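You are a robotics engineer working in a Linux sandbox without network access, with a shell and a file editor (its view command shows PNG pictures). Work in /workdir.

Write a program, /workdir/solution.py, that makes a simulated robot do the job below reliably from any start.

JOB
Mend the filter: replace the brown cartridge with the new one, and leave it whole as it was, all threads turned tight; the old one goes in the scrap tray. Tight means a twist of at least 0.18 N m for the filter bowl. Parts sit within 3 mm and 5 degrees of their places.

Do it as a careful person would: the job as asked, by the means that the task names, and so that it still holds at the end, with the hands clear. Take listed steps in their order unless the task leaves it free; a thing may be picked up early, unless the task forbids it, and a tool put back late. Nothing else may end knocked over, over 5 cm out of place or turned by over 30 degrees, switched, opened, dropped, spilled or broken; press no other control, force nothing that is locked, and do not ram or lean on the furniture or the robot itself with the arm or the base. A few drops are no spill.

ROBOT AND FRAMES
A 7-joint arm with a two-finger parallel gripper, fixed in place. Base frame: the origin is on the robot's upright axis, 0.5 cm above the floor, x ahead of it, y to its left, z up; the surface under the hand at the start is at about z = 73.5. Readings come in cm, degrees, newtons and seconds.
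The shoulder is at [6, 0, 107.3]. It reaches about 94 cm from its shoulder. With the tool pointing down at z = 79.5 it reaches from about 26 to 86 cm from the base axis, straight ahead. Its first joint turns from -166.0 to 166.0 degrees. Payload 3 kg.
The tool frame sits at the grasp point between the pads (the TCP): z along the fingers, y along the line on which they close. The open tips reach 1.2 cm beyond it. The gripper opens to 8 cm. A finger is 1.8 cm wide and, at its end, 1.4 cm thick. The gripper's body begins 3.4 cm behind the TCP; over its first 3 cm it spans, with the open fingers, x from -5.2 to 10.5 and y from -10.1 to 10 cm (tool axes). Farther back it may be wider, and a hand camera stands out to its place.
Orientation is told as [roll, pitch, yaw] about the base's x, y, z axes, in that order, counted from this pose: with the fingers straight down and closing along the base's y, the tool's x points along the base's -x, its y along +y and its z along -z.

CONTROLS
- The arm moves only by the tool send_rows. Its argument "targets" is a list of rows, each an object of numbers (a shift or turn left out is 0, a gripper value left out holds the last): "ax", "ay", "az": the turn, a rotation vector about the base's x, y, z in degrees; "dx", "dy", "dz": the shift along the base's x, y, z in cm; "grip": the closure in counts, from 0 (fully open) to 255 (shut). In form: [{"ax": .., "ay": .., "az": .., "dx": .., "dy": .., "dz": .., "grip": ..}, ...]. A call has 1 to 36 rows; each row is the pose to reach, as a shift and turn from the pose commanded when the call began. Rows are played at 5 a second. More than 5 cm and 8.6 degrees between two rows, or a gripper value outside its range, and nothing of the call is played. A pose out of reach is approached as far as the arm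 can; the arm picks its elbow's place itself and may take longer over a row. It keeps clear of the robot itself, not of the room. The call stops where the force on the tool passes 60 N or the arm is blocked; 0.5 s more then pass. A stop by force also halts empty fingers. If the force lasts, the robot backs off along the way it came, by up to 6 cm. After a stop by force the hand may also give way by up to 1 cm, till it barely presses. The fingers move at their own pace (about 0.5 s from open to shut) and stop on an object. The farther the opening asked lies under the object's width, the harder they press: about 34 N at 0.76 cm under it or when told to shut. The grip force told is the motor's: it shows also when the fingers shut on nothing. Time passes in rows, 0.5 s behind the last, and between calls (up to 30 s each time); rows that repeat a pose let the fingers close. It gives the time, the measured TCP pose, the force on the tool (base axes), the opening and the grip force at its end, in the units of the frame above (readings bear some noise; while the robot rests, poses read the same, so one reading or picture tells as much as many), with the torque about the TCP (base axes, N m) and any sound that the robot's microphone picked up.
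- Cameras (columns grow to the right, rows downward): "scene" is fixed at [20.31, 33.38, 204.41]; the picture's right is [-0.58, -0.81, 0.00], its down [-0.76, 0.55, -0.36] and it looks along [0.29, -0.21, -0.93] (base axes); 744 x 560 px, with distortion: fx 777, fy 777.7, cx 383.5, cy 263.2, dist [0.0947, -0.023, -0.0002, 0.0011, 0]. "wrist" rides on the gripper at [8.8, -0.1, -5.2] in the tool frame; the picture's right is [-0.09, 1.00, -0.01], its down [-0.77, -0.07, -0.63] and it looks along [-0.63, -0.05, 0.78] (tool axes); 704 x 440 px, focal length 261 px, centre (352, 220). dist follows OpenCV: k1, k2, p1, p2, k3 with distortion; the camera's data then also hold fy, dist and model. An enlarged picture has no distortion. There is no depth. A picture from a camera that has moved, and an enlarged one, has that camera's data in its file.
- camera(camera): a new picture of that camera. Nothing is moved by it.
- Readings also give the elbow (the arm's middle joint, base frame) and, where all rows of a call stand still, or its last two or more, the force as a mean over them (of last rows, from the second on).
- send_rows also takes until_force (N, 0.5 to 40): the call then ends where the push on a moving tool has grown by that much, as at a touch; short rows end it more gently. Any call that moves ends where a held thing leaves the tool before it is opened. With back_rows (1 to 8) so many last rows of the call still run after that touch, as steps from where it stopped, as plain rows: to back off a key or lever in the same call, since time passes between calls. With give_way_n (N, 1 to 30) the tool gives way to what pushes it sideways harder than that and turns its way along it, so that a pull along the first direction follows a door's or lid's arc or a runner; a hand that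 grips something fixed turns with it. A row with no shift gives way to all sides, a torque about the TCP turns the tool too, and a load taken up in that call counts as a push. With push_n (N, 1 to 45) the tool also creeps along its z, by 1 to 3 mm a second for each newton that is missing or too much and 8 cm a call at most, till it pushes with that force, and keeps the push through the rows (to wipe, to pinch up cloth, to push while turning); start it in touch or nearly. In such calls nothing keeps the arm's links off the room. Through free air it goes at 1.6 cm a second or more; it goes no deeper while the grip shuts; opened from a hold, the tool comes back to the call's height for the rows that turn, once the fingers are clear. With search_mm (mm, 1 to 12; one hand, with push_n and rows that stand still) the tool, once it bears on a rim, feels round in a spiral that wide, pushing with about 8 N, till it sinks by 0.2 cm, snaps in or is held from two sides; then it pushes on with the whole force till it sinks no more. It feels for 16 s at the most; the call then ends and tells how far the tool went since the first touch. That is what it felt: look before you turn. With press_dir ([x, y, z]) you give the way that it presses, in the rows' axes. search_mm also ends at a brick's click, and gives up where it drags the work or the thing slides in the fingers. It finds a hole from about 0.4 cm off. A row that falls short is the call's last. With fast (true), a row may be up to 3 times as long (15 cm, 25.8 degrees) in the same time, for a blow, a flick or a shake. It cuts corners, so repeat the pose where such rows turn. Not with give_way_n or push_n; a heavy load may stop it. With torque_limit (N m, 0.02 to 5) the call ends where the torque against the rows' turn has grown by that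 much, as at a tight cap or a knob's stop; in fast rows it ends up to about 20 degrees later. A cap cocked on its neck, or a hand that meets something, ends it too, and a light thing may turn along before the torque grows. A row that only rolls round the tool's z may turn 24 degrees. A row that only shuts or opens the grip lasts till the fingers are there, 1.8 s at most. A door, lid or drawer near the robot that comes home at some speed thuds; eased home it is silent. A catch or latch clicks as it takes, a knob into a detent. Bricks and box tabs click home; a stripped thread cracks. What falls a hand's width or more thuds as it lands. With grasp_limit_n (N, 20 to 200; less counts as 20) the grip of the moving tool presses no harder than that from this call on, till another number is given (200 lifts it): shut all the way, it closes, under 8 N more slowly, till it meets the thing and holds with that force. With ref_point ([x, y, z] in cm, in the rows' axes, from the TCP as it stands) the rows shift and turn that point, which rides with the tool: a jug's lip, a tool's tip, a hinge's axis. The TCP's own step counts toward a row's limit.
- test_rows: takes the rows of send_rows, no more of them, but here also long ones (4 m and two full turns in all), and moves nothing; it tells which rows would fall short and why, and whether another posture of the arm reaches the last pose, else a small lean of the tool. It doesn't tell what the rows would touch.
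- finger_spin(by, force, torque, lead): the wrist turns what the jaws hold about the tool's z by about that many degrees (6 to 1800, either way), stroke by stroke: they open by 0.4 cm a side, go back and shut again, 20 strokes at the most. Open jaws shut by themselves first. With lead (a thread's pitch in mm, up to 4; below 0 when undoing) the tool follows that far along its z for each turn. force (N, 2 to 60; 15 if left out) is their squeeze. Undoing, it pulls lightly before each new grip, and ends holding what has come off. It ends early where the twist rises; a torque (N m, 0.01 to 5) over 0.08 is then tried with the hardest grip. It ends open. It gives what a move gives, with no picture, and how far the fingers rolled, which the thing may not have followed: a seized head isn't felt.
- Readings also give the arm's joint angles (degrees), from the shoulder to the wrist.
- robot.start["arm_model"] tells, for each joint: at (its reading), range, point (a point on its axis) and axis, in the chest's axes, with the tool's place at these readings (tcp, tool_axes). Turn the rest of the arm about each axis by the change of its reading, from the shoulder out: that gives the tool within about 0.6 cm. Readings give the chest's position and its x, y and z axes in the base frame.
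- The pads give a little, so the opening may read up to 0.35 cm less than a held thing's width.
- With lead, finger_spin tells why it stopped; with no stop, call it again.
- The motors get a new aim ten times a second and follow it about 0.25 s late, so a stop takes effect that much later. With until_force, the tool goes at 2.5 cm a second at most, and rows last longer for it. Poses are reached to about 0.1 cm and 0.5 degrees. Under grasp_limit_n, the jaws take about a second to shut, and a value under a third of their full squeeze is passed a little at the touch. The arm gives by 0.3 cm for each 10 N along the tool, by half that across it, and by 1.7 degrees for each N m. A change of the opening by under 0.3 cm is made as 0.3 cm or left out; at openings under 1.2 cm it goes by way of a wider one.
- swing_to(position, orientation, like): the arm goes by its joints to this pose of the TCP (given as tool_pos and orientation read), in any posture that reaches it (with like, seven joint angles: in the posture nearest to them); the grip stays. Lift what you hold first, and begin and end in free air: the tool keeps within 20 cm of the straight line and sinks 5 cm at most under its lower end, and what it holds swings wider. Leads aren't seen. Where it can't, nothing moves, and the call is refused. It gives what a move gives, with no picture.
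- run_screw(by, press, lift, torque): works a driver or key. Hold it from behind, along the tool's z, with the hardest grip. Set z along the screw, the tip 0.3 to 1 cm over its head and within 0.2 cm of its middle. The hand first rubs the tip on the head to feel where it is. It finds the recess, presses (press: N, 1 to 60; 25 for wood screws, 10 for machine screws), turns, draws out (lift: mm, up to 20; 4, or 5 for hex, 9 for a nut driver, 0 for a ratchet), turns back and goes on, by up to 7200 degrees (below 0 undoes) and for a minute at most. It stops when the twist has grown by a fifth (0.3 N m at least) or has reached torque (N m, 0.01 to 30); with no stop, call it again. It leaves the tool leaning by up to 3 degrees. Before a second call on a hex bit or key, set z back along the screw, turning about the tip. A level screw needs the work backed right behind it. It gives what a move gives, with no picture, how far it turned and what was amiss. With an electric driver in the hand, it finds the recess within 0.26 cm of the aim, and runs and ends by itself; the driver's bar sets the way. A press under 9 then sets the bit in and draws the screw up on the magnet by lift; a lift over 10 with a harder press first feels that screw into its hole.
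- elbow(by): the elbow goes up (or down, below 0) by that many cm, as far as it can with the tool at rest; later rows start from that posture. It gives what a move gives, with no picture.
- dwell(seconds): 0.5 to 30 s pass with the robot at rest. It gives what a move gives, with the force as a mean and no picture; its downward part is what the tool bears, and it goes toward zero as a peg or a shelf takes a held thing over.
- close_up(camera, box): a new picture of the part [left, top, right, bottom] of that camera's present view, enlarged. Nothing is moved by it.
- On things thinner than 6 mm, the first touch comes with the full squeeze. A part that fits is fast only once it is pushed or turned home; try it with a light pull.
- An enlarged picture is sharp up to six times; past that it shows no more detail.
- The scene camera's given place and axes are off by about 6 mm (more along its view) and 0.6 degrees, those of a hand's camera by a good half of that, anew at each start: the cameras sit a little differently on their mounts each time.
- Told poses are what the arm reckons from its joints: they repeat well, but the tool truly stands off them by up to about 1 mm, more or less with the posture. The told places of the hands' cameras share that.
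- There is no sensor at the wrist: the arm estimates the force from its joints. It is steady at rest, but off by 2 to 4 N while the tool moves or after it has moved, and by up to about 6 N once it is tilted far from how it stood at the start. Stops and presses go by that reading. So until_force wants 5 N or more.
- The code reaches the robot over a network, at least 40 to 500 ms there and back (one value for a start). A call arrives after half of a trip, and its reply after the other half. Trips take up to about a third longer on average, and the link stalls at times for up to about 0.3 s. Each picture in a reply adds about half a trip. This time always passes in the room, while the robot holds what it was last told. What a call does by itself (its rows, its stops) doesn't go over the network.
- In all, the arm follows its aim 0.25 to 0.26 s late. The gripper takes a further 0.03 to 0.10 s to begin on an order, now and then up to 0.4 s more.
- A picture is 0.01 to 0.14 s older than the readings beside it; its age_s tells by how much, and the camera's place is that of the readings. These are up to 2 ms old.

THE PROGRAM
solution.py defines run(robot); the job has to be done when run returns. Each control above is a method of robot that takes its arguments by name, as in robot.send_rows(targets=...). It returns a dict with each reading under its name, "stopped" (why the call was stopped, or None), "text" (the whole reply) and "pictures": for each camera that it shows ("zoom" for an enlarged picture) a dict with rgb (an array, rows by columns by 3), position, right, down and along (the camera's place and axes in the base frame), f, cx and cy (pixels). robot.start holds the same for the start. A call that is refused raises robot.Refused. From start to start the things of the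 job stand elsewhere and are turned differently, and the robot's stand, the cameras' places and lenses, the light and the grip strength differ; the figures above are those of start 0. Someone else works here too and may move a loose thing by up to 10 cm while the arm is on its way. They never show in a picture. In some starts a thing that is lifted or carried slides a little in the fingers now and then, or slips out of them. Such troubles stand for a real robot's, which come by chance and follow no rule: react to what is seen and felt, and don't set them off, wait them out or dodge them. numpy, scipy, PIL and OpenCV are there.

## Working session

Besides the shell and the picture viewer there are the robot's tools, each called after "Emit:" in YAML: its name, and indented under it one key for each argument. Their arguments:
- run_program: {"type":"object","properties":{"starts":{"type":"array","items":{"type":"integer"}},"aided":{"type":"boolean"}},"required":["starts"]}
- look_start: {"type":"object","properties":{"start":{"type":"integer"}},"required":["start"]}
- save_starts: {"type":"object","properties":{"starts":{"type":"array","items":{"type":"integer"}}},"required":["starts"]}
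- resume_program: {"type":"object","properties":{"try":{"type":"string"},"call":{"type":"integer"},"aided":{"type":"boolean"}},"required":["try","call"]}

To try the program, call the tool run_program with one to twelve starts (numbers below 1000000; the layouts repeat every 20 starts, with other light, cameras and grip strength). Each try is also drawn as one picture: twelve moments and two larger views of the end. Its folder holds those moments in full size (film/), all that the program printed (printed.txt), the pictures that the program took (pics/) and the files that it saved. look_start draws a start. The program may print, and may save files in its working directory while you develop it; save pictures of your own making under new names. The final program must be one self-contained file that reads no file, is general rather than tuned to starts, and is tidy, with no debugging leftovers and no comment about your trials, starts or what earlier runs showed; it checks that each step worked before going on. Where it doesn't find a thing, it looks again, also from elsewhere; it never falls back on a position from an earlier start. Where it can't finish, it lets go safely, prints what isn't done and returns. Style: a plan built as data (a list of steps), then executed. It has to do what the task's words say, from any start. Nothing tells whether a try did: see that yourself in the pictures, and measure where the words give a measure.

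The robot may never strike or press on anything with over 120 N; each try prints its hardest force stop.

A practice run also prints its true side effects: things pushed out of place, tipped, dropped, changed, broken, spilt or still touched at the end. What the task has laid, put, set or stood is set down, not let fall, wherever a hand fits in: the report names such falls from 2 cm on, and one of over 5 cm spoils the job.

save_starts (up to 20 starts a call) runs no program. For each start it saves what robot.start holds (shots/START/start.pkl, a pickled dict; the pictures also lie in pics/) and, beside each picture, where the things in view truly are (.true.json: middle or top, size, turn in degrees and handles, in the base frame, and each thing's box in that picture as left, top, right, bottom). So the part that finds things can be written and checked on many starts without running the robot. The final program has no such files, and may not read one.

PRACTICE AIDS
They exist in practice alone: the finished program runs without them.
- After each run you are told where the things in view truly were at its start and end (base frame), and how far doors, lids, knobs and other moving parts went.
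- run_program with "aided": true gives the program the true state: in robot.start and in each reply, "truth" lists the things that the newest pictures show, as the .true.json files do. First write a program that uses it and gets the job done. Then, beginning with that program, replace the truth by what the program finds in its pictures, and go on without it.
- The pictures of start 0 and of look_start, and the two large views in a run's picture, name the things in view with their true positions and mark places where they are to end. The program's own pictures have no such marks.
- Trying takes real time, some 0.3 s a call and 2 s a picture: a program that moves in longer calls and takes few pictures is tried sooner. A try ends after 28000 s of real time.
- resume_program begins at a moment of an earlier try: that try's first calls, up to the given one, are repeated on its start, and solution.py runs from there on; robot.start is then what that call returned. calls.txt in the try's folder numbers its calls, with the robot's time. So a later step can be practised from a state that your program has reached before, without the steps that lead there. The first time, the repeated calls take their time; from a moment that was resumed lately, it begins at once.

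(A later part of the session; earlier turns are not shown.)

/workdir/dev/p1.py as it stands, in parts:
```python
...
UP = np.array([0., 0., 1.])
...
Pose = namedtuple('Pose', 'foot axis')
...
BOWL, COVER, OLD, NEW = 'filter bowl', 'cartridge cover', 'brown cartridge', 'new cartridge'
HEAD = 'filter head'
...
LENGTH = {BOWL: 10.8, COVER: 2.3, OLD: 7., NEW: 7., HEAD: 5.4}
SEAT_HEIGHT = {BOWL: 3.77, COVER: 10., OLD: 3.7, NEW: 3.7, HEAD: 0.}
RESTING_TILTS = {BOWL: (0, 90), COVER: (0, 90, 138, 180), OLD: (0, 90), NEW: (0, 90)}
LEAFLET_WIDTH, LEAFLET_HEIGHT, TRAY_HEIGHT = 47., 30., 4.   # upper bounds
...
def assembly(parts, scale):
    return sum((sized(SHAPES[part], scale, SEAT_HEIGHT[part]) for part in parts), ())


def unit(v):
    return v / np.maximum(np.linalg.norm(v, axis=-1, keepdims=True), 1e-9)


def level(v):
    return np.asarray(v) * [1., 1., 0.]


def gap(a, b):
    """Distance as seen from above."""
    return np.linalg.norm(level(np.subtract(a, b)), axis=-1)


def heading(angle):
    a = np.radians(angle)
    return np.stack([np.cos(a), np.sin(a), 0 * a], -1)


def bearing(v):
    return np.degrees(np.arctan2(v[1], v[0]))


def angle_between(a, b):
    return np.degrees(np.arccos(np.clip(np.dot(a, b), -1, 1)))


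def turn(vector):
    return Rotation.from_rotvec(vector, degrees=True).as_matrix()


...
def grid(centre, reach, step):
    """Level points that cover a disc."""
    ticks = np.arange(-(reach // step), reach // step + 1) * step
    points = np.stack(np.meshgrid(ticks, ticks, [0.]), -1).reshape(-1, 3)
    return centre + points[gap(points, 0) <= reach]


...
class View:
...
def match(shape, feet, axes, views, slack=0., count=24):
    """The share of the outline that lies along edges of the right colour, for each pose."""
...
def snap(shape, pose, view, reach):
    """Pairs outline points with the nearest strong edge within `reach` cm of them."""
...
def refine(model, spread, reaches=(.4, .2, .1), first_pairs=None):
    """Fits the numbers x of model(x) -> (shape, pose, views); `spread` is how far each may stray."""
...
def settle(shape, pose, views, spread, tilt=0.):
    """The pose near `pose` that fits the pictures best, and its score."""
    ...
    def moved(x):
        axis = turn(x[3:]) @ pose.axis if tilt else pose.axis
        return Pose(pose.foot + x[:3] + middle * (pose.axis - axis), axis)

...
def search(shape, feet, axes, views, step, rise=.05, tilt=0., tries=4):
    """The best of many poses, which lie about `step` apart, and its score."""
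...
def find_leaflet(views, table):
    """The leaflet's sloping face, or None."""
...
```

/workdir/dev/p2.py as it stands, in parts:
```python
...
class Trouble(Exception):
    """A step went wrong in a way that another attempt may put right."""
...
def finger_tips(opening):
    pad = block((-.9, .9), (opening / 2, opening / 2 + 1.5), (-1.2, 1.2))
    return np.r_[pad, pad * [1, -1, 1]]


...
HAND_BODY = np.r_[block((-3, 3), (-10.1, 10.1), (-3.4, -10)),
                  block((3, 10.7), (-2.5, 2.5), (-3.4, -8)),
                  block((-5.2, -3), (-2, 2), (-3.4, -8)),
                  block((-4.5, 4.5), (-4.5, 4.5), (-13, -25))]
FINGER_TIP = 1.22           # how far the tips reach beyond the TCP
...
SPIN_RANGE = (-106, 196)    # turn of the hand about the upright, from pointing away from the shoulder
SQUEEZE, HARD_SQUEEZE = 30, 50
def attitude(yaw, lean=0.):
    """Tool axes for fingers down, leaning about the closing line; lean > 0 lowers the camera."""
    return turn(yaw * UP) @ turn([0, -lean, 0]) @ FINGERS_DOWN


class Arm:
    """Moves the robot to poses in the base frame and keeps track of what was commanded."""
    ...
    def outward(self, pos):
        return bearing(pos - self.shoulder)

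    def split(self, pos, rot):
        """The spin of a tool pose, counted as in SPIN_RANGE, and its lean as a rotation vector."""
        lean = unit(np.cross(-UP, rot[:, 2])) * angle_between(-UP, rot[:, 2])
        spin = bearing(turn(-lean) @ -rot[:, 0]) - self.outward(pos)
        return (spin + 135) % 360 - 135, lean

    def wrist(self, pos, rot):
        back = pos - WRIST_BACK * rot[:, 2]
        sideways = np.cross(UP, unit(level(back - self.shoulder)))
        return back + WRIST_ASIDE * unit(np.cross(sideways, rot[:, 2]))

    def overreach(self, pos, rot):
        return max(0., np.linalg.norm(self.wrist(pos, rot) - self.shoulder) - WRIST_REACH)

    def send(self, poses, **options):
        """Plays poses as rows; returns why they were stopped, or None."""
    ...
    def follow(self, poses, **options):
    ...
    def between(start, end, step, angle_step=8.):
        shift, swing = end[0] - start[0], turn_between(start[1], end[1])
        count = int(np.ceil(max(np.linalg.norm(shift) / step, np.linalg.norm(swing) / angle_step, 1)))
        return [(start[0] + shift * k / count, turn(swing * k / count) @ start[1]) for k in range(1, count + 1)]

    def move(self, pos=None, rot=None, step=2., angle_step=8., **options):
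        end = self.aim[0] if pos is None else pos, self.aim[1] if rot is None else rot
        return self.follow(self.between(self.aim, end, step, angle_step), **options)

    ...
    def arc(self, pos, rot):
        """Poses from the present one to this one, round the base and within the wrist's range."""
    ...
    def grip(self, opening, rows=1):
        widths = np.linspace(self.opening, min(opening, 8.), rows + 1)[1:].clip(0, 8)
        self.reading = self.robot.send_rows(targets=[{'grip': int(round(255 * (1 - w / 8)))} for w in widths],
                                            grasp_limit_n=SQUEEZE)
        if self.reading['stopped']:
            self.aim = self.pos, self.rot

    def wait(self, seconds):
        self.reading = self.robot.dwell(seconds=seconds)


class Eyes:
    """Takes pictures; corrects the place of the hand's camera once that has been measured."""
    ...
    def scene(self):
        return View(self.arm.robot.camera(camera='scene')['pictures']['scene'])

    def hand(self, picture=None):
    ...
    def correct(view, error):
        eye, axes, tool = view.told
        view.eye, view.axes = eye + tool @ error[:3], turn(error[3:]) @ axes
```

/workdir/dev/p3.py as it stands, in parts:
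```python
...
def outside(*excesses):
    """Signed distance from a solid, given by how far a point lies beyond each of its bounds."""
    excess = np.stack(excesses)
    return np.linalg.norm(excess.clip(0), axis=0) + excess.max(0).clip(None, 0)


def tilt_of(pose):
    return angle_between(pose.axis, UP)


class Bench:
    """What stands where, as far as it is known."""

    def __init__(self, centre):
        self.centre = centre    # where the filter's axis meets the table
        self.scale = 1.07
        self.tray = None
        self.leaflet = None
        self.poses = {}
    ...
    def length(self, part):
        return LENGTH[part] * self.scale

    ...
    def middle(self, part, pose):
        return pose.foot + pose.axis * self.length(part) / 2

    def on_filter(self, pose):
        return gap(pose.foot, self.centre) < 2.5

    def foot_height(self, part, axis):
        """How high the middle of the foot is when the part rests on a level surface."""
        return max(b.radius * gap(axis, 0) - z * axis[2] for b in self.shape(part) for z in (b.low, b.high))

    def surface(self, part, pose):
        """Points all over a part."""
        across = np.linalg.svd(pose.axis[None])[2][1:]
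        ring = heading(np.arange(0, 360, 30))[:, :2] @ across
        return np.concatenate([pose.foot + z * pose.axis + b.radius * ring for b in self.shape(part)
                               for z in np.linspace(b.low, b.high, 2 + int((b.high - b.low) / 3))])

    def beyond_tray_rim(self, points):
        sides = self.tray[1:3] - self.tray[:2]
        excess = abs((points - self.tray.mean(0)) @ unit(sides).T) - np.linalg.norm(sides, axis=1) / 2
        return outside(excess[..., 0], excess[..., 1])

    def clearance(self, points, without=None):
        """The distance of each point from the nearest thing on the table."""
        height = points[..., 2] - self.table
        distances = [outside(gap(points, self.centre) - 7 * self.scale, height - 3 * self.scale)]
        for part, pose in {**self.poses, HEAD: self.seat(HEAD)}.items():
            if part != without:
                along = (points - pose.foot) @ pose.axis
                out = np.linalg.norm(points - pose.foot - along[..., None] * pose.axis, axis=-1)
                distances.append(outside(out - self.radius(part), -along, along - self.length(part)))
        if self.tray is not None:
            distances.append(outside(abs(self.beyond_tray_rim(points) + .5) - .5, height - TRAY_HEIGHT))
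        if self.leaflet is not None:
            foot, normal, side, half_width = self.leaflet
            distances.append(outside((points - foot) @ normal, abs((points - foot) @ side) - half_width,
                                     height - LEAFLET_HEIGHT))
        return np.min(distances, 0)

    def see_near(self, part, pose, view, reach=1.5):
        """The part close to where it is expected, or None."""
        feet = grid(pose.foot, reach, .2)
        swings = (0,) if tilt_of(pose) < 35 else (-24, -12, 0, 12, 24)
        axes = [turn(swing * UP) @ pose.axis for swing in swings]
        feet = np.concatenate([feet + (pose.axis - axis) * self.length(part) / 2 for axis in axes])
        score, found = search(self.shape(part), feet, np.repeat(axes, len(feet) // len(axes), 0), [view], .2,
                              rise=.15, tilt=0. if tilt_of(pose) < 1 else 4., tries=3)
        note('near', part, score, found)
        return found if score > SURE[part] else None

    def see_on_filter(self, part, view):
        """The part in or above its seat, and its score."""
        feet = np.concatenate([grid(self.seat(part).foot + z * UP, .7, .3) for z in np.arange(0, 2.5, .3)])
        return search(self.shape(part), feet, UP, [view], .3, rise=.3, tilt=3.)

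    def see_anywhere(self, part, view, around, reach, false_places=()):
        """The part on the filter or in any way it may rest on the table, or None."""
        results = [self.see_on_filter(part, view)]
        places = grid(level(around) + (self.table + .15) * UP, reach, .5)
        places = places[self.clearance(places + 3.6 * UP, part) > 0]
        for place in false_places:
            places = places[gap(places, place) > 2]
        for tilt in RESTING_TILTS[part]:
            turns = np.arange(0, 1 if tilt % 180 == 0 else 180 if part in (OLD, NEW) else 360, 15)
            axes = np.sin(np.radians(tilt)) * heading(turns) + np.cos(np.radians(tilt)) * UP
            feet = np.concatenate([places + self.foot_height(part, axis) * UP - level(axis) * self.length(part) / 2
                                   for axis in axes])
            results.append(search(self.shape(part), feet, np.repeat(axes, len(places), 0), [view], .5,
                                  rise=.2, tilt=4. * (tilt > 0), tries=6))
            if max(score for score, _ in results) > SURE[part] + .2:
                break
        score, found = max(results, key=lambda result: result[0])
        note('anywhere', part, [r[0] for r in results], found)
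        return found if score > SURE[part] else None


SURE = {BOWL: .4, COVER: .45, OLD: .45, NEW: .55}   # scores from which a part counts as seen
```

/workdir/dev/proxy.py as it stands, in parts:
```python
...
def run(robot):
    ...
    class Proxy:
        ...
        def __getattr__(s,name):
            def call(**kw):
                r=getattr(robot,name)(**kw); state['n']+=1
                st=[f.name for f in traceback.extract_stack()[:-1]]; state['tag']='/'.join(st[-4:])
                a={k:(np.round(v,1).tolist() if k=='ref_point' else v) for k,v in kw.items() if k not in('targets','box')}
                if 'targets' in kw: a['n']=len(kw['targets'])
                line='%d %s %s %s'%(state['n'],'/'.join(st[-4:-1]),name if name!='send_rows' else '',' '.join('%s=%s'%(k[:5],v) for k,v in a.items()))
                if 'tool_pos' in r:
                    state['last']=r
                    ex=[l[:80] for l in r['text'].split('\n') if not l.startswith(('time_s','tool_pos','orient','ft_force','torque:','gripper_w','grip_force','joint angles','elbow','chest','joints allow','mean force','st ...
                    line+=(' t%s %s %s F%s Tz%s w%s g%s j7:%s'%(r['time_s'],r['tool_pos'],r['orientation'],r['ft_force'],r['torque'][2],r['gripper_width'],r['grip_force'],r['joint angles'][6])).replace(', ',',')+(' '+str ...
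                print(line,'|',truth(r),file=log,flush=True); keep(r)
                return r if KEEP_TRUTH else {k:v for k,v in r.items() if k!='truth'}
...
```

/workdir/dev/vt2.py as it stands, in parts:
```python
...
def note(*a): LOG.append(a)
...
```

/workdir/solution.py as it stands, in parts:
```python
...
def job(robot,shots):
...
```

View /workdir/pics/t.png

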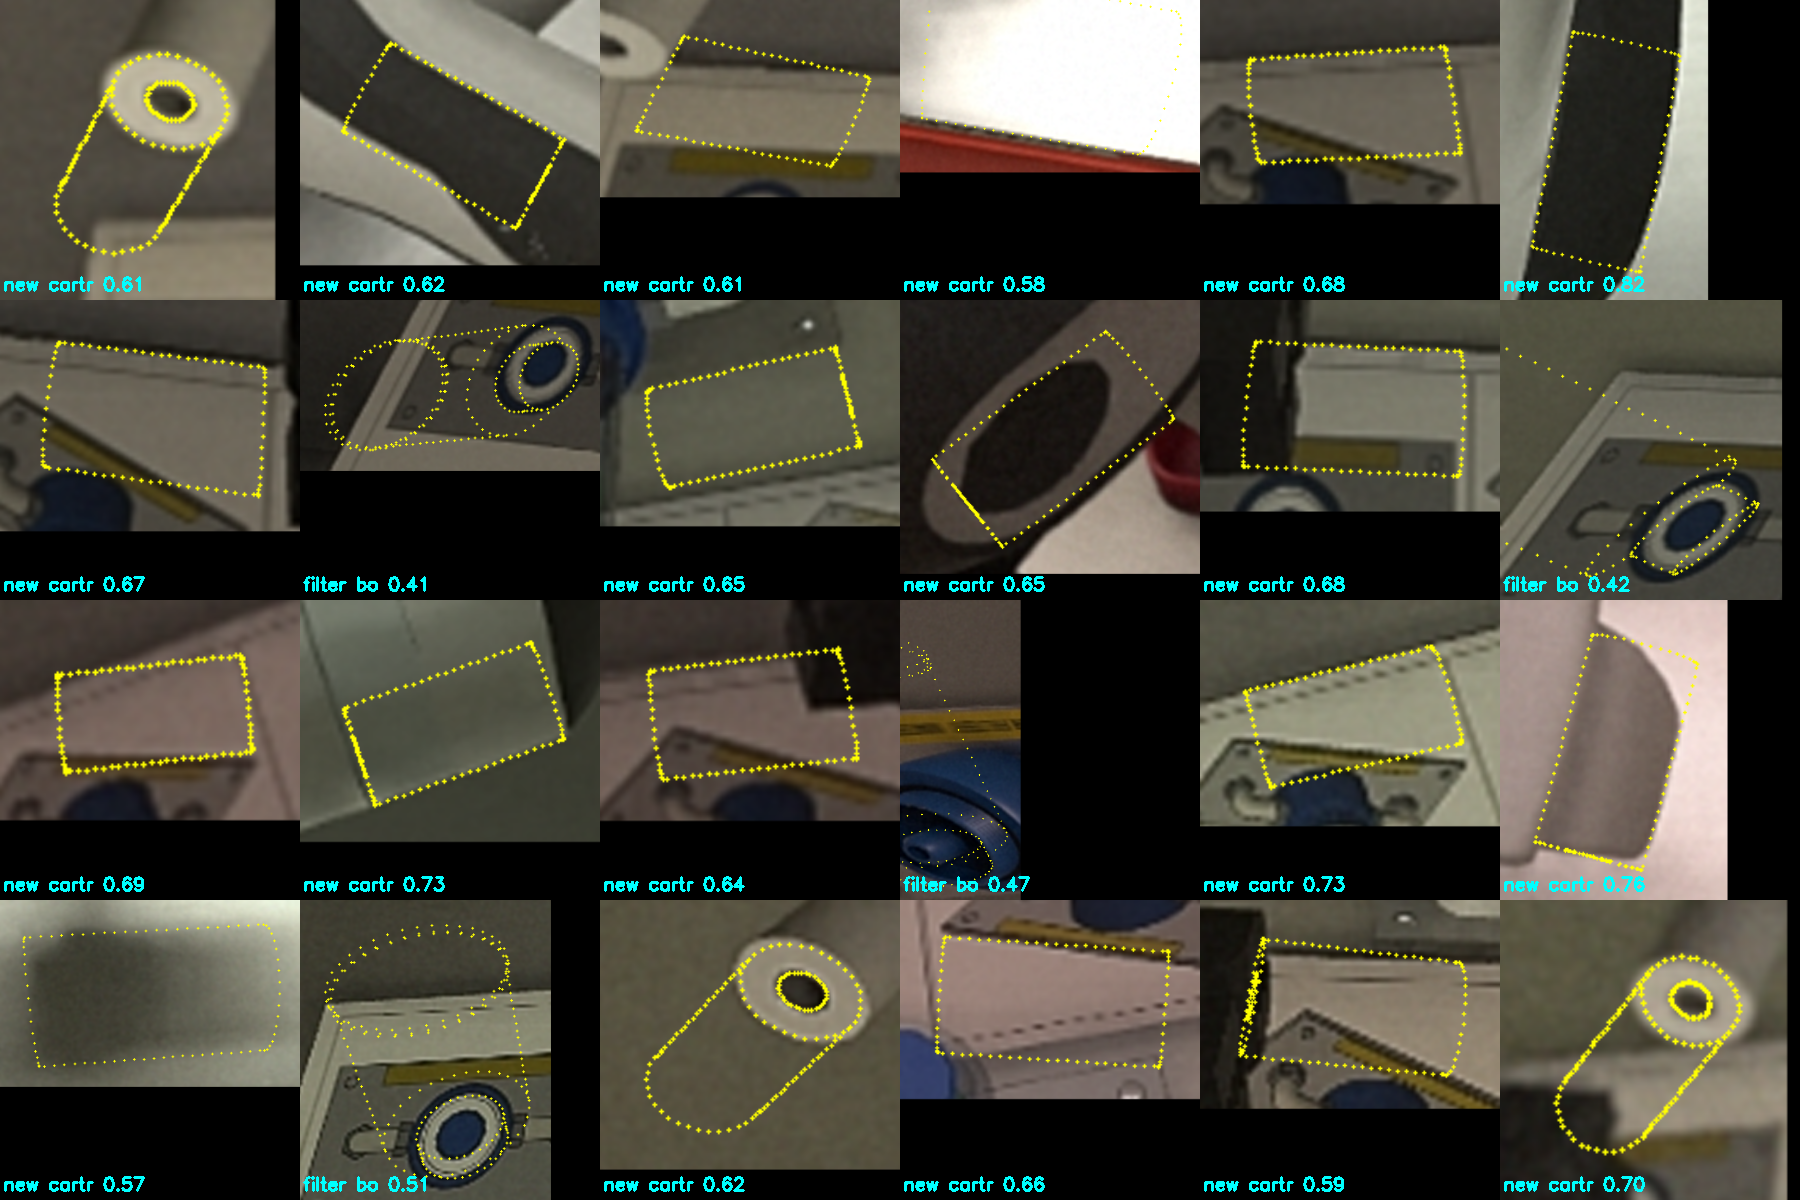

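```bash
cd /workdir/dev && python3 - <<'EOF'
s=open('p3.py').read()
s=s.replace('''        if self.leaflet is not None:
            foot, normal, side, half_width = self.leaflet
            distances.append(outside((points - foot) @ normal, abs((points - foot) @ side) - half_width,
                                     height - LEAFLET_HEIGHT))
        return np.min(distances, 0)
''','''        return np.min(distances + [self.beyond_leaflet(points)], 0)
''')
s=s.replace('''    def clearance(self''','''    def beyond_leaflet(self, points):
        if self.leaflet is None:
            return np.full(points.shape[:-1], np.inf)
        foot, normal, side, half_width = self.leaflet
        return outside((points - foot) @ normal, abs((points - foot) @ side) - half_width,
                       points[..., 2] - self.table - LEAFLET_HEIGHT)

    def clearance(self''')
a=s.index("    def see_near("); b=s.index("SURE = {")
s=s[:a]+'''    def see_near(self, part, pose, view, reach=1.5):
        """The part close to where it is expected, or None."""
        feet = grid(pose.foot, reach, .2)
        axes = [turn(swing * UP) @ pose.axis for swing in ((0,) if upright(pose) else (-24, -12, 0, 12, 24))]
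        feet = np.concatenate([feet + (pose.axis - axis) * self.length(part) / 2 for axis in axes])
        score, found = search(self.shape(part), feet, np.repeat(axes, len(feet) // len(axes), 0), [view], .2,
                              rise=.15, tilt=0. if tilt_of(pose) < 1 else 4., tries=3)
        note('near', part, score, found)
        return found if score > SURE[part] else None

    def fit_on_filter(self, part, views):
        feet = np.concatenate([grid(self.seat(part).foot + z * UP, .7, .3) for z in np.arange(0, 2.5, .3)])
        straight = search(self.shape(part), feet, UP, views, .3, rise=.3)
        cocked = settle(self.shape(part), straight[1], views, (.5, .5, .5), 5.)
        return cocked if tilt_of(cocked[1]) > 4 and cocked[0] > straight[0] + .03 else straight

    def see_on_filter(self, part, view):
        """The part in or just above its seat, or None."""
        score, found = self.fit_on_filter(part, [view])
        note('on filter', part, score, found)
        return found if score > SURE[part] else None

    def see_anywhere(self, part, views, around, reach, tilts=None, not_at=()):
        """The part on the filter or in any way in which it may rest on the table, or None."""
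        results = [self.fit_on_filter(part, views)]
        places = grid(level(around) + (self.table + .15) * UP, reach, .5)
        places = places[(self.clearance(places + 3.6 * UP, part) > 0) & (self.beyond_leaflet(places) > .3)]
        for place in not_at:
            places = places[gap(places, place) > 2]
        for tilt in tilts or RESTING_TILTS[part]:
            turns = np.arange(0, 1 if tilt % 180 == 0 else 180 if part in (OLD, NEW) else 360, 15)
            axes = np.sin(np.radians(tilt)) * heading(turns) + np.cos(np.radians(tilt)) * UP
            shifts = [self.foot_height(part, axis) * UP - level(axis) * self.length(part) / 2 for axis in axes]
            results.append(search(self.shape(part), np.concatenate([places + shift for shift in shifts]),
                                  np.repeat(axes, len(places), 0), views, .5, rise=.2, tilt=4. * (tilt > 0), tries=6))
            if max(score for score, _ in results) > SURE[part] + .2:
                break
        score, found = max(results, key=lambda result: result[0])
        note('anywhere', part, [r[0] for r in results], found)
        return found if score > SURE[part] else None


'''+"SURE = {BOWL: .38, COVER: .45, OLD: .42, NEW: .52}   # scores from which a part counts as seen\n"
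s=s.replace('''class Bench:''','''def upright(pose):
    return tilt_of(pose) < 35


class Bench:''')
open('p3.py','w').write(s)
EOF
cat > p4.py <<'EOF'


# ---------------------------------------------------------------- handling the parts

Held = namedtuple('Held', 'part pose width')    # the pose is in the tool frame

# Where the TCP sits on a part's axis: a height in the shape's proportions plus cm; and the width there.
TOP_GRIP = {BOWL: (10.8, -.1, 3.1), COVER: (2.3, .15, 1.2), OLD: (7., -1.4, 3.55), NEW: (7., -1.4, 3.55)}
SIDE_GRIP = {**TOP_GRIP, COVER: (.5, 0., 4.15)}
HOVER = 4.      # height over the grasp from which a part is looked at
MARGIN = 1.5    # room kept from everything while travelling


class Handler:
    """Finds, picks up, carries and sets down the loose parts."""

    def __init__(self, robot):
        self.arm = Arm(robot)
        self.eyes = Eyes(self.arm)
        self.bench = None
        self.held = None
        self.last_seen = {}
        self.misses = {part: [] for part in TOP_GRIP}

    # Room and reach

    def tool_points(self, opening, held=None):
        load = [self.bench.surface(held.part, held.pose)] if held else []
        return np.concatenate([HAND_BODY, finger_tips(opening)] + load)

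    def room(self, pos, rot, points, without=None):
        """How far the tool's points and the wrist are from the things, and from the table."""
        cloud = np.r_[pos + points @ rot.T, [self.arm.wrist(pos, rot)]]
        girth = np.r_[np.zeros(len(points)), 7.]
        return ((self.bench.clearance(cloud, without) - girth).min(),
                (cloud[:, 2] - girth).min() - self.bench.table)

    def awkwardness(self, pos, rot, opening, part):
        """Zero for a tool pose with plenty of room and reach; from 100 on it can't be taken."""
        spin, lean = self.arm.split(pos, rot)
        if not SPIN_RANGE[0] < spin < SPIN_RANGE[1] or self.arm.overreach(pos + (HOVER + 1) * UP, rot):
            return 1000.
        things, table = self.room(pos, rot, self.tool_points(opening), part)
        return (abs(spin) / 60 + np.linalg.norm(lean) / 10 + 3 * max(0, 3 - things)
                + 100 * (things < -.5 or table < .25) + 30 * max(0, .5 - things))

    def viewpoint(self, place, height=30.):
        """A tool pose from which the hand's camera looks down on a place."""
        yaw = self.arm.outward(place)
        radius = np.clip(gap(place, self.arm.shoulder) - 16, 34, 58)
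        return level(self.arm.shoulder) + radius * heading(yaw) + (self.bench.table + height) * UP, attitude(yaw)

    # Moving

    def check(self, stopped=None):
        """Raises Trouble if the held part is gone or a move was stopped."""
        if self.held and (self.arm.opening < self.held.width - .5 or 'left the tool' in (stopped or '')):
            part = self.held.part
            self.arm.wait(2)
            if self.arm.opening < self.held.width - .5:
                self.last_seen[part], self.held = self.arm.pos, None
                raise Trouble(f'the {part} slipped out of the fingers')
        if stopped:
            raise Trouble(f'the arm was stopped: {stopped}')

    def go(self, pos=None, rot=None, **options):
        self.check(self.arm.move(pos, rot, **options))

    def travel(self, pos, rot):
        """Goes to a pose over whatever is in the way: low with a load, well up without one."""
        path = self.arm.arc(pos, rot)
        points = self.tool_points(self.arm.opening, self.held)
        heights = []
        for k, (p, r) in enumerate(path):
            z = min(path[0][0][2], pos[2])
            near_end = min(k, len(path) - 1 - k) < 2
            while min(self.room(level(p) + z * UP, r, points)) < (.5 if near_end else MARGIN):
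                z += .5
            while (not self.held and z < max(p[2], self.bench.table + 16)
                   and not self.arm.overreach(level(p) + (z + 4) * UP, r)):
                z += .5
            heights.append(z)
        heights = np.max([heights, heights[1:] + heights[-1:], heights[:1] + heights[:-1]], 0)
        heights = np.minimum(np.maximum.accumulate(heights), np.maximum.accumulate(heights[::-1])[::-1])
        stops = [self.arm.aim] + [(level(p) + z * UP, r) for (p, r), z in zip(path, heights)] + [(pos, rot)]
        self.check(self.arm.follow([pose for a, b in zip(stops, stops[1:]) for pose in Arm.between(a, b, 3.)]))

    # Looking for parts

    def forget(self, part):
        if part in self.bench.poses:
            self.last_seen[part] = self.bench.middle(part, self.bench.poses.pop(part))

    def locate(self, part):
        """Where the part is; if that isn't known, it is looked for from one place after another."""
        bench = self.bench
        if part in bench.poses:
            return bench.poses[part]
        last = self.last_seen.get(part, bench.centre)
        ahead = heading(self.arm.outward(bench.centre))
        left = np.cross(UP, ahead)
        places = [last] + [bench.centre + a * ahead + b * left for a, b in
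                           ((0, 0), (-5, -24), (-22, 0), (-5, 24), (10, -12), (10, 12))]
        misses = self.misses[part]
        false_places = [a for k, a in enumerate(misses) if any(gap(a, b) < 1.5 for b in misses[:k])]
        for place in places:
            views = []
            for side in (5, -5):
                self.travel(*self.viewpoint(place + side * left))
                views.append(self.eyes.hand())
            pose = bench.see_anywhere(part, views, place, 28, not_at=false_places)
            if pose:
                bench.poses[part] = pose
                return pose
        raise Trouble(f'the {part} is nowhere to be seen')

    def look_round(self):
        """Catches up with things that someone has moved."""
        bench, views = self.bench, [self.eyes.hand(), self.eyes.scene()]
        for part, pose in list(bench.poses.items()):
            if bench.on_filter(pose) or not upright(pose):
                continue
            if not any(bench.see_near(part, pose, view, 2.) for view in views):
                for view in views:
                    score, found = search(bench.shape(part), grid(pose.foot, 12, .4), UP, [view], .4)
                    if score > SURE[part] + .2:
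                        bench.poses[part] = found
                        break

    # Gripping

    def grip_point(self, part, pose):
        height, extra, width = (TOP_GRIP if upright(pose) else SIDE_GRIP)[part]
        return pose.foot + (height * self.bench.scale + extra) * pose.axis, width * self.bench.scale

    def top_grasp(self, part, pose):
        """The handiest tool axes for taking a standing part from above."""
        pos, width = self.grip_point(part, pose)
        slant = turn(unit(np.cross(UP, pose.axis)) * tilt_of(pose))
        options = [slant @ attitude(self.arm.outward(pos) + spin, lean)
                   for spin in range(-100, 191, 10) for lean in (0, 8, -8, 16, -16, 24, 32)]
        return min(options, key=lambda rot: self.awkwardness(pos, rot, width + 3.5, part)
                   + 5 * self.arm.overreach(pos + 9 * UP, rot))

    def grasp(self, part, rot):
        """Closes the fingers on the part, after a look from just above it and another from its side."""
        bench, pose = self.bench, self.bench.poses[part]
        pos, width = self.grip_point(part, pose)
        if self.awkwardness(pos, rot, width + 3.5, part) >= 100:
            raise Trouble(f'the hand has no room or reach to take the {part}')
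        self.arm.grip(width + 3.5)
        self.travel(pos + HOVER * UP, rot)
        for tolerance in (3., .5):
            view = self.eyes.hand()
            seen = bench.see_on_filter(part, view) if bench.on_filter(pose) else None
            seen = seen or bench.see_near(part, pose, view, tolerance)
            if tolerance > 1 and seen:
                if not upright(pose):
                    rot = turn((bearing(seen.axis) - bearing(pose.axis)) * UP) @ rot
                pose = bench.poses[part] = seen
                pos = self.grip_point(part, pose)[0]
                self.go(pos + HOVER * UP, rot)
                stopped = self.arm.move(pos, step=1., until_force=8)
                seen = not stopped or self.arm.pos[2] < pos[2] + .3
            elif seen:
                seen = gap(self.grip_point(part, seen)[0], pos) < .6
            if not seen:
                self.forget(part)
                self.misses[part].append(self.last_seen[part])
                raise Trouble(f'the {part} is not where it was')
        self.arm.grip(0)
        self.hold(part, pose, width)

    def hold(self, part, pose, width):
        """Checks that the closed fingers have the part, and notes how it sits in them."""
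        self.forget(part)
        if abs(self.arm.opening - width) > .45:
            raise Trouble(f'the fingers missed the {part}')
        foot, axis = (pose.foot - self.arm.pos) @ self.arm.rot, pose.axis @ self.arm.rot
        self.held = Held(part, Pose(foot * [1, 0, 1], unit(axis * [1, 0, 1])), self.arm.opening)
        self.misses[part].clear()

    def look_at_load(self, trust_picture=False):
        """Sees whether the held part has slid or turned in the fingers."""
        part, pose, width = self.held
        pos, rot, shape = self.arm.pos, self.arm.rot, self.bench.shape(part)
        view = self.eyes.hand()
        shifts = grid(np.array([0, .3, 0]), 1.3, .2)[:, [0, 2, 1]]
        swings = [turn([0, angle, 0]) for angle in range(-20, 21, 4)]
        feet = np.concatenate([swing @ pose.foot + shifts for swing in swings])
        axes = np.repeat([swing @ pose.axis for swing in swings], len(shifts), 0)
        score, seen = search(shape, pos + feet @ rot.T, axes @ rot.T, [view], .2, rise=.5, tilt=3., tries=2)
        as_was = settle(shape, Pose(pos + rot @ pose.foot, rot @ pose.axis), [view], (.3, .3, .3))
        if as_was[0] > score - .08:
            score, seen = as_was
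        note('load', part, score, seen)
        if score > SURE[part] - .08:
            foot, axis = (seen.foot - pos) @ rot, seen.axis @ rot
            slid = (foot - pose.foot) @ pose.axis * pose.axis
            if not trust_picture and np.linalg.norm(foot - pose.foot - slid) < .35 and angle_between(axis, pose.axis) < 5:
                foot, axis = pose.foot + slid, pose.axis
            self.held = Held(part, Pose(foot, axis), width)
        return view

    def pick_up(self, part):
        """Takes the part from above; one that has fallen over is first stood up."""
        for _ in range(5):
            pose = self.locate(part)
            if upright(pose):
                return self.grasp(part, self.top_grasp(part, pose))
            self.stand_up(part, pose)
        raise Trouble(f'the {part} will not stand upright')

    # Setting down

    def carrying(self, held, place, spin, tilt=0.):
        """The tool pose in which the held part, at this tilt, would rest on a place."""
        _, (foot, axis), _ = held
        lean = (np.degrees(np.arctan2(-axis[0], -axis[2])) + tilt + 180) % 360 - 180
        rot = attitude(self.arm.outward(place) + spin, lean)
        if tilt == 0:
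            rot = turn(unit(np.cross(rot @ axis, UP)) * angle_between(rot @ axis, UP)) @ rot
        axis = rot @ axis
        rest = place + self.bench.foot_height(held.part, axis) * UP - level(axis) * self.bench.length(held.part) / 2
        return rest - rot @ foot, rot

    def handiest(self, held, places, tilt=0., costs=None):
        """The cost and the tool pose of the best way to bring the held part to one of the places."""
        best = np.inf, None, None
        for place, cost in zip(places, [0] * len(places) if costs is None else costs):
            for spin in range(-90, 181, 15):
                if cost < best[0]:
                    pos, rot = self.carrying(held, place, spin, tilt)
                    total = cost + self.awkwardness(pos, rot, held.width + 3.5, held.part)
                    best = min(best, (total, pos, rot), key=lambda option: option[0])
        return best

    def parking(self, held, tilt=0.):
        """The cost and the tool pose for setting the held part on a free spot near the filter."""
        bench = self.bench
        ahead = heading(self.arm.outward(bench.centre)) if bench.leaflet is None else -unit(level(bench.leaflet.normal))
        spots = grid(bench.centre, 25, 2.5)
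        forward = (spots - bench.centre) @ ahead
        spots = spots[(forward > -18) & (forward < 3) & (gap(spots, self.arm.shoulder) < 70)]
        room = np.minimum(bench.clearance(spots + 2 * UP, held.part), bench.beyond_tray_rim(spots))
        costs = 1.5 * (10 - room).clip(0) + .15 * gap(spots, bench.centre) + 100 * (room < 4)
        order = costs.argsort()[:40]
        return self.handiest(held, spots[order], tilt, costs[order])

    def load_pose(self):
        return Pose(self.arm.pos + self.arm.rot @ self.held.pose.foot, self.arm.rot @ self.held.pose.axis)

    def lower(self, depth, force=7):
        """Lowers the load till it bears on something; tells whether it does."""
        stopped = self.arm.rise(-depth, step=.3 if depth < 5 else .45, until_force=force)
        self.check(stopped if stopped and 'left the tool' in stopped else None)
        return bool(stopped)

    def let_go(self):
        """Opens the fingers, draws back a little and returns where the part was left."""
        part, pose, width = self.held.part, self.load_pose(), self.held.width
        self.held = None
        self.last_seen[part] = pose.foot
        self.arm.grip(width + .8, rows=2)
        self.arm.rise(.3)
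        self.arm.grip(width + 3.5, rows=3)
        self.go(self.arm.aim[0] + 1.4 * UP)
        return pose

    def set_down(self, pos, rot):
        """Carries the held part to this tool pose, sets it down by touch and sees that it stays."""
        part, before = self.held.part, self.held.pose
        self.travel(pos + 2 * UP, rot)
        self.look_at_load()
        axis = rot @ before.axis
        sway = rot @ self.held.pose.axis
        self.go(rot=turn(unit(np.cross(sway, axis)) * angle_between(sway, axis)) @ rot)
        if not self.lower(3., force=6):
            raise Trouble(f'there is nothing under the {part}')
        if self.bench.surface(part, self.load_pose())[:, 2].min() > self.bench.table + 1.:
            raise Trouble(f'something is in the way of the {part}')
        pose = self.let_go()
        if tilt_of(pose) < 60:
            pose = Pose(level(pose.foot) + min(pose.foot[2], self.bench.table + .4) * UP, UP)
        for _ in range(2):
            seen = self.bench.see_near(part, pose, self.eyes.hand(), 3.)
            if seen and seen.foot[2] < pose.foot[2] + .8:
                self.bench.poses[part] = seen
                break
            self.arm.grip(8)
            self.arm.wait(2)
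        self.go(self.arm.aim[0] + 3 * UP)

    def side_grasps(self, part, pose):
        """Tool axes with which a fallen part can be taken across its width, with the part's pose."""
        ends = [pose]
        if part in (OLD, NEW):
            ends.append(Pose(pose.foot + pose.axis * self.bench.length(part), -pose.axis))
        for end in ends:
            pos, width = self.grip_point(part, end)
            for yaw, sign in ((180, 1), (0, -1)):
                for lean in range(51, -22, -3):
                    rot = attitude(bearing(end.axis) + yaw, sign * lean)
                    cost = self.awkwardness(pos, rot, width + 3.5, part)
                    if cost < 20:
                        yield cost, end, rot, sign
                        break

    def stand_up(self, part, pose):
        """Turns a fallen part as far towards upright as the hand can in one hold."""
        options = []
        for cost, end, rot, sign in self.side_grasps(part, pose):
            pos, width = self.grip_point(part, end)
            held = Held(part, Pose((end.foot - pos) @ rot, end.axis @ rot), width)
            for tilt in (0, 20, 35, 50, 90) if part == COVER else (0, 90):
                options.append((cost + tilt / 3 + self.parking(held, sign * tilt)[0], end, rot, sign * tilt))
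        if not options or min(option[0] for option in options) >= 100:
            raise Trouble(f'the hand has no room or reach to stand the {part} up')
        _, self.bench.poses[part], rot, tilt = min(options, key=lambda option: option[0])
        self.grasp(part, rot)
        self.go(self.arm.aim[0] + 2 * UP)
        self.set_down(*self.parking(self.held, tilt)[1:])
EOF
cat > p5.py <<'EOF'


# ---------------------------------------------------------------- the job

STROKE = (-75., 103.)   # spins between which the bowl is turned in one hold
PITCH = .3
TIGHT = .35             # N m; well over what is asked, as the torque reading is rough
TABLE_GUESS = 73.5
WHOLE_FILTER = BOWL, COVER, OLD, HEAD


class Repair(Handler):
    """The steps of the job.  Each may be run again after a Trouble."""

    def find_filter(self):
        self.bench = Bench(level(self.arm.shoulder) + TABLE_GUESS * UP)
        shape = assembly(WHOLE_FILTER, self.bench.scale)
        places = grid(self.bench.centre, 90, .7)

        def views():
            yield self.eyes.scene()
            yield self.eyes.hand()
            for yaw in (0, -45, -90, 45, 90):
                self.travel(*self.viewpoint(self.arm.shoulder + 58 * heading(yaw), 36))
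                yield self.eyes.hand()
                yield self.eyes.scene()

        for view in views():
            score, pose = search(shape, places, UP, [view], .7, rise=.5)
            note('filter', score, pose)
            if score > .32:
                self.bench.centre = pose.foot
                return
        raise Trouble('the filter is nowhere to be seen')

    def fit_filter(self, views, knob_top=None):
        """Fits the filter's place and scale together with the error of the hand camera's mount."""
        bench, centre, scale = self.bench, self.bench.centre, self.bench.scale

        def model(x):
            bench.centre, bench.scale, self.eyes.mount_error = centre + x[:3], scale + x[3], x[4:]
            if knob_top:
                bench.centre[2] = knob_top - (SEAT_HEIGHT[BOWL] + LENGTH[BOWL]) * bench.scale
            for view in views:
                Eyes.correct(view, x[4:])
            return assembly(WHOLE_FILTER, bench.scale), Pose(bench.centre, UP), views

        shape = assembly(WHOLE_FILTER, scale)
        singly = [search(shape, grid(centre, 4.5, .25), UP, [view], .25, rise=.7) for view in views]
        if min(score for score, _ in singly) < .25:
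            raise Trouble('the filter is not where it seemed to be')
        pairs = [snap(shape, pose, view, .1) for (_, pose), view in zip(singly, views)]
        shape, pose, _ = model(refine(model, [1, 1, 1, .05] + [.3] * 6, (.3, .2, .1, .1), pairs))
        scores = [match(shape, *pose, [view])[0] for view in views]
        note('fit', scores, bench.centre, bench.scale, self.eyes.mount_error)
        if min(scores) < .25:
            raise Trouble('the pictures of the filter do not agree')
        bench.poses.update({part: bench.seat(part) for part in (BOWL, COVER, OLD)})

    def knob_top(self):
        return self.bench.seat(BOWL).foot + self.bench.length(BOWL) * UP

    def survey(self):
        """Measures the filter by sight and by a light touch, and notes what stands around it."""
        self.find_filter()
        arm, bench = self.arm, self.bench
        yaw = arm.outward(bench.centre)
        arm.grip(8)
        views = []
        for side in (6, -6):
            self.travel(*self.viewpoint(bench.centre + side * heading(yaw + 90), 33))
            views.append(self.eyes.hand())
            self.eyes.cast = views[0].cast
        self.fit_filter(views)
        for spin in (0, STROKE[1], STROKE[0]):
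            self.travel(self.knob_top() + (9 if spin == 0 else 3.5) * UP, attitude(yaw + spin))
            views.append(self.eyes.hand())
        self.fit_filter(views)

        arm.grip(0)
        self.go(self.knob_top() + (FINGER_TIP + 1.4) * UP)
        touched = arm.rise(-2.8, step=.2, until_force=6)
        knob_top = arm.pos[2] - FINGER_TIP
        self.go(arm.aim[0] + 2 * UP)
        if not touched:
            raise Trouble('the top of the filter was not felt')
        self.fit_filter(views, knob_top)

        bench.leaflet = find_leaflet(views[:3], bench.table)
        self.find_tray(views[:2])
        spare = bench.see_anywhere(NEW, views[:2], bench.centre, 34, tilts=(0,))
        bench.poses[NEW] = spare if spare and not bench.on_filter(spare) else self.locate(NEW)

    def find_tray(self, views=()):
        def more_views():
            yield from views
            yaw = self.arm.outward(self.bench.centre)
            for side in (20, 0, 35, -20):
                self.travel(*self.viewpoint(self.bench.centre + side * heading(yaw + 90)))
                yield self.eyes.hand()

        for view in more_views():
            tray = find_tray(view, self.bench.table)
            if tray is not None:
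                self.bench.tray = tray
                return
        raise Trouble('the scrap tray is nowhere to be seen')

    # The thread

    def take_knob(self, spin):
        """Grips the bowl where it sits on the filter; returns how far it stands above its seat."""
        arm, bench = self.arm, self.bench
        rot = attitude(arm.outward(bench.centre) + spin)
        pos, width = self.grip_point(BOWL, bench.poses[BOWL])
        pos = level(bench.centre) + pos[2] * UP
        if arm.opening < width + 2:
            arm.grip(width + 2.5)
        if gap(arm.pos, pos) > .5 or arm.pos[2] > pos[2] + 1:
            self.travel(pos + HOVER * UP, rot)
        else:
            arm.move(pos + .15 * UP, attitude(bearing(-arm.aim[1][:, 0])))
            spins = np.linspace(arm.split(*arm.aim)[0], spin, 9)[1:]
            self.check(arm.send([(arm.aim[0], attitude(arm.outward(bench.centre) + s)) for s in spins]))
        pose = bench.see_on_filter(BOWL, self.eyes.hand())
        if not pose:
            self.forget(BOWL)
            raise Trouble('the bowl is not seen on the filter')
        bench.poses[BOWL] = pose
        self.go(level(bench.centre) + self.grip_point(BOWL, pose)[0][2] * UP, step=1., until_force=10)
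        arm.grip(0)
        if abs(arm.opening - width) > .45:
            raise Trouble('the fingers missed the knob of the bowl')
        return pose.foot[2] - bench.seat(BOWL).foot[2]

    def screw(self, angle, angle_step=8.2, **options):
        """Turns the gripped bowl along its thread; positive angles undo it."""
        pos, rot = self.arm.aim
        angles = np.linspace(0, angle, int(np.ceil(abs(angle) / angle_step)) + 1)[1:]
        return self.arm.send([(pos + PITCH * a / 360 * UP, turn(a * UP) @ rot) for a in angles],
                             grasp_limit_n=HARD_SQUEEZE, **options)

    def unscrew(self):
        """Undoes the bowl till a light pull lifts it."""
        for _ in range(16):
            height = self.take_knob(STROKE[0])
            self.check(self.screw(STROKE[1] - STROKE[0]))
            if height > .6 * self.bench.scale:
                pose = self.bench.poses[BOWL]
                if not self.arm.rise(.7, step=.2, until_force=8):
                    lifted = Pose(level(self.bench.centre) + (pose.foot[2] + .7 + PITCH / 2) * UP, UP)
                    return self.hold(BOWL, lifted, self.grip_point(BOWL, pose)[1])
        raise Trouble('the bowl does not come off its thread')

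    def tighten(self):
        """Turns the bowl till it is down on its seat and resists."""
        arm, bench = self.arm, self.bench
        if not bench.on_filter(self.locate(BOWL)) or tilt_of(bench.poses[BOWL]) > 4:
            self.install(BOWL)
        for _ in range(20):
            self.take_knob(STROKE[1])
            stopped = self.screw(STROKE[0] - STROKE[1], torque_limit=.45)
            if stopped and 'torque' not in stopped:
                self.check(stopped)
            for _ in range(12 if stopped else 0):
                self.screw(-1.5)
                if arm.twist > .7:
                    break
            loaded = arm.twist
            arm.grip(arm.opening + 2.5)
            note('twist', loaded, arm.twist)
            if loaded - arm.twist > TIGHT:
                pose = bench.see_on_filter(BOWL, self.eyes.hand())
                if pose and self.is_seated(BOWL, pose):
                    bench.poses[BOWL] = pose
                    return
        raise Trouble('the bowl does not come tight on its seat')

    # Taking apart

    def is_aside(self, part):
        pose = self.locate(part)
        return gap(self.bench.surface(part, pose), self.bench.centre).min() > 5

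    def remove_bowl(self):
        if self.is_aside(BOWL):
            return
        if self.bench.on_filter(self.locate(BOWL)):
            self.unscrew()
            clear = self.bench.seat(COVER).foot[2] + self.bench.length(COVER) + 1
            self.check(self.arm.rise(clear - self.load_pose().foot[2], step=1., until_force=15,
                                     grasp_limit_n=SQUEEZE))
        else:
            self.pick_up(BOWL)
        self.park()

    def park(self):
        self.look_at_load()
        self.look_round()
        self.set_down(*self.parking(self.held)[1:])

    def remove_cover(self):
        """Peels the cover off over one edge; pulled straight up it would take the cartridge along."""
        arm, bench = self.arm, self.bench
        if self.is_aside(COVER):
            return
        self.pick_up(COVER)
        pos, rot = arm.aim
        if bench.on_filter(self.load_pose()):
            for side, angle in ((1, 13), (-1, 17), (1, 21)):
                edge = level(pos + side * bench.radius(OLD) * rot[:, 1])
                edge[2] = bench.seat(OLD).foot[2] + bench.length(OLD) - .4
                swings = [turn(side * a * rot[:, 0]) for a in np.linspace(0, angle, 6)[1:]]
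                self.check(arm.send([(edge + swing @ (pos - edge), swing @ rot) for swing in swings]))
                self.go(arm.aim[0] + 1.2 * UP, step=.6)
                self.go(pos + 2 * UP, rot)
                stayed = bench.see_on_filter(OLD, self.eyes.hand())
                if not stayed or stayed.foot[2] < bench.seat(OLD).foot[2] + 1:
                    break
                self.lower(2.3)
        self.park()

    def scrap_old(self):
        bench = self.bench
        pose = self.locate(OLD)
        if not self.is_in_tray(pose):
            if upright(pose):
                self.grasp(OLD, self.top_grasp(OLD, pose))
            else:
                self.pick_up(OLD)
            self.go(self.arm.aim[0] + 2.5 * UP, step=.7)
            self.look_at_load()
            pos, rot = self.handiest(self.held, [bench.tray.mean(0) + (TRAY_HEIGHT + 2) * UP])[1:]
            self.travel(pos, rot)
            self.find_tray([self.eyes.hand()])
            self.set_down(*self.handiest(self.held, [bench.tray.mean(0) + .4 * UP])[1:])
        if not self.is_in_tray(self.locate(OLD)):
            raise Trouble('the brown cartridge is not in the tray')

    def is_in_tray(self, pose):
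        points = self.bench.surface(OLD, pose)
        return self.bench.beyond_tray_rim(points).max() < .5 and points[:, 2].min() < self.bench.table + 1.2

    # Putting together

    def is_seated(self, part, pose, proud=.25):
        off = pose.foot - self.bench.seat(part).foot
        return gap(off, 0) < .3 and off[2] < proud and tilt_of(pose) < 4

    def install(self, part):
        """Lowers a part onto the filter by touch and sees that it sits right."""
        arm, bench = self.arm, self.bench
        seat = bench.seat(part)
        proud = 1.25 * bench.scale if part == BOWL else .25     # the bowl rests on its thread
        below = {NEW: HEAD, COVER: NEW, BOWL: COVER}[part]
        if self.is_seated(part, self.locate(part), proud):
            return
        self.pick_up(part)
        self.go(arm.aim[0] + 1.5 * UP)
        self.look_at_load()
        entry = bench.seat(below).foot + (bench.length(below) + 1) * UP
        pos, rot = self.handiest(self.held, [seat.foot])[1:]
        spin = arm.split(pos, rot)[0]
        self.travel(*self.carrying(self.held, entry, spin))
        for attempt, shift in enumerate((0, 0, .2, -.2)):
            self.look_at_load(trust_picture=attempt > 0)
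            pos, rot = self.carrying(self.held, entry + shift * level(arm.rot[:, 0]), spin)
            self.go(pos, rot)
            self.lower(entry[2] - seat.foot[2] + .6)
            if self.load_pose().foot[2] < seat.foot[2] + proud + .25:
                break
            self.go(pos)
        else:
            raise Trouble(f'the {part} does not go onto its seat')
        if part == BOWL:
            self.screw(max(-60., STROKE[0] - 20 - spin), torque_limit=.45)
        else:
            self.lower(.5, force=12)
        self.let_go()
        self.go(arm.aim[0] + 2.5 * UP)
        pose = bench.see_on_filter(part, self.eyes.hand())
        if pose:
            bench.poses[part] = pose
        if not pose or not self.is_seated(part, pose, proud):
            raise Trouble(f'the {part} does not sit right')

    def withdraw(self):
        self.go(self.arm.aim[0] + 4 * UP)
        self.travel(*self.viewpoint(self.bench.centre))

    def make_safe(self):
        """Sets down what is held, opens the hand and draws it back."""
        if self.held:
            self.arm.rise(1.5, until_force=15)
            self.park()
        else:
            self.arm.grip(max(self.arm.opening, 6.5))
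            self.arm.rise(HOVER, until_force=15)


Step = namedtuple('Step', 'aim action arguments', defaults=((),))
ATTEMPTS = 6

PLAN = [
    Step('find and measure the filter, the tray and the new cartridge', Repair.survey),
    Step('unscrew the bowl and stand it aside', Repair.remove_bowl),
    Step('take the cover off and stand it aside', Repair.remove_cover),
    Step('put the brown cartridge in the scrap tray', Repair.scrap_old),
    Step('put the new cartridge in', Repair.install, (NEW,)),
    Step('put the cover back on', Repair.install, (COVER,)),
    Step('put the bowl back on', Repair.install, (BOWL,)),
    Step('screw the bowl tight', Repair.tighten),
    Step('move the hand clear', Repair.withdraw),
]


def attempt(action, *arguments):
    """Runs an action; returns the Trouble that it met, or None."""
    try:
        action(*arguments)
    except Trouble as trouble:
        return trouble
    return None


def run(robot):
    repair = Repair(robot)
    for number, step in enumerate(PLAN):
        for _ in range(ATTEMPTS):
            trouble = attempt(step.action, repair, *step.arguments)
            if not trouble:
                break
            print(f'Trying to {step.aim}: {trouble}.')
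            for _ in range(3):
                if not attempt(repair.make_safe):
                    break
        else:
            print('Not done: ' + '; '.join(left.aim for left in PLAN[number:]) + '.')
            return
    print('The filter is mended.')
EOF
cat > dbg.py <<'EOF'

KEEP_TRUTH=False
def instrument():
    plain=note
    def fmt(a):
        if isinstance(a,Pose): return 'P(%s t%.1f b%d)'%(np.round(a.foot,2).tolist(),tilt_of(a),bearing(a.axis))
        if isinstance(a,(float,np.floating,list,np.ndarray)): return str(np.round(np.array(a,float),2).tolist()).replace(' ','')
        return str(a)
    def n(*a):
        ex=''
        if len(a)>3 and isinstance(a[1],str) and a[1] in TRUTH and isinstance(a[3],Pose):
            t=TRUTH[a[1]]; ex='err '+fmt(a[3].foot+a[3].axis*t['size'][2]/2-t['centre'])+' tt%s'%t['tilt']
        plain(*map(fmt,a),ex)
    globals()['note']=n
EOF
cat > build.sh <<'EOF'
#!/bin/bash
# build.sh dev [extra files] | final
cd /workdir/dev
if [ "$1" = final ]; then cat p1.py p2.py p3.py p4.py p5.py | grep -v '^ *note(' > ../solution.py
else shift; cat p1.py p2.py p3.py p4.py p5.py dbg.py "$@" proxy.py > ../solution.py; fi
python3 -m py_compile ../solution.py && wc -l ../solution.py
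EOF
chmod +x build.sh; sed -i "s#st=\[f.name for f in traceback.extract_stack()\[:-1\]\]#st=[f.name for f in traceback.extract_stack() if f.name not in ('send','follow','move','go','attempt','run','<module>')]#" proxy.py; ./build.sh dev
```

```text
1402 ../solution.py
```

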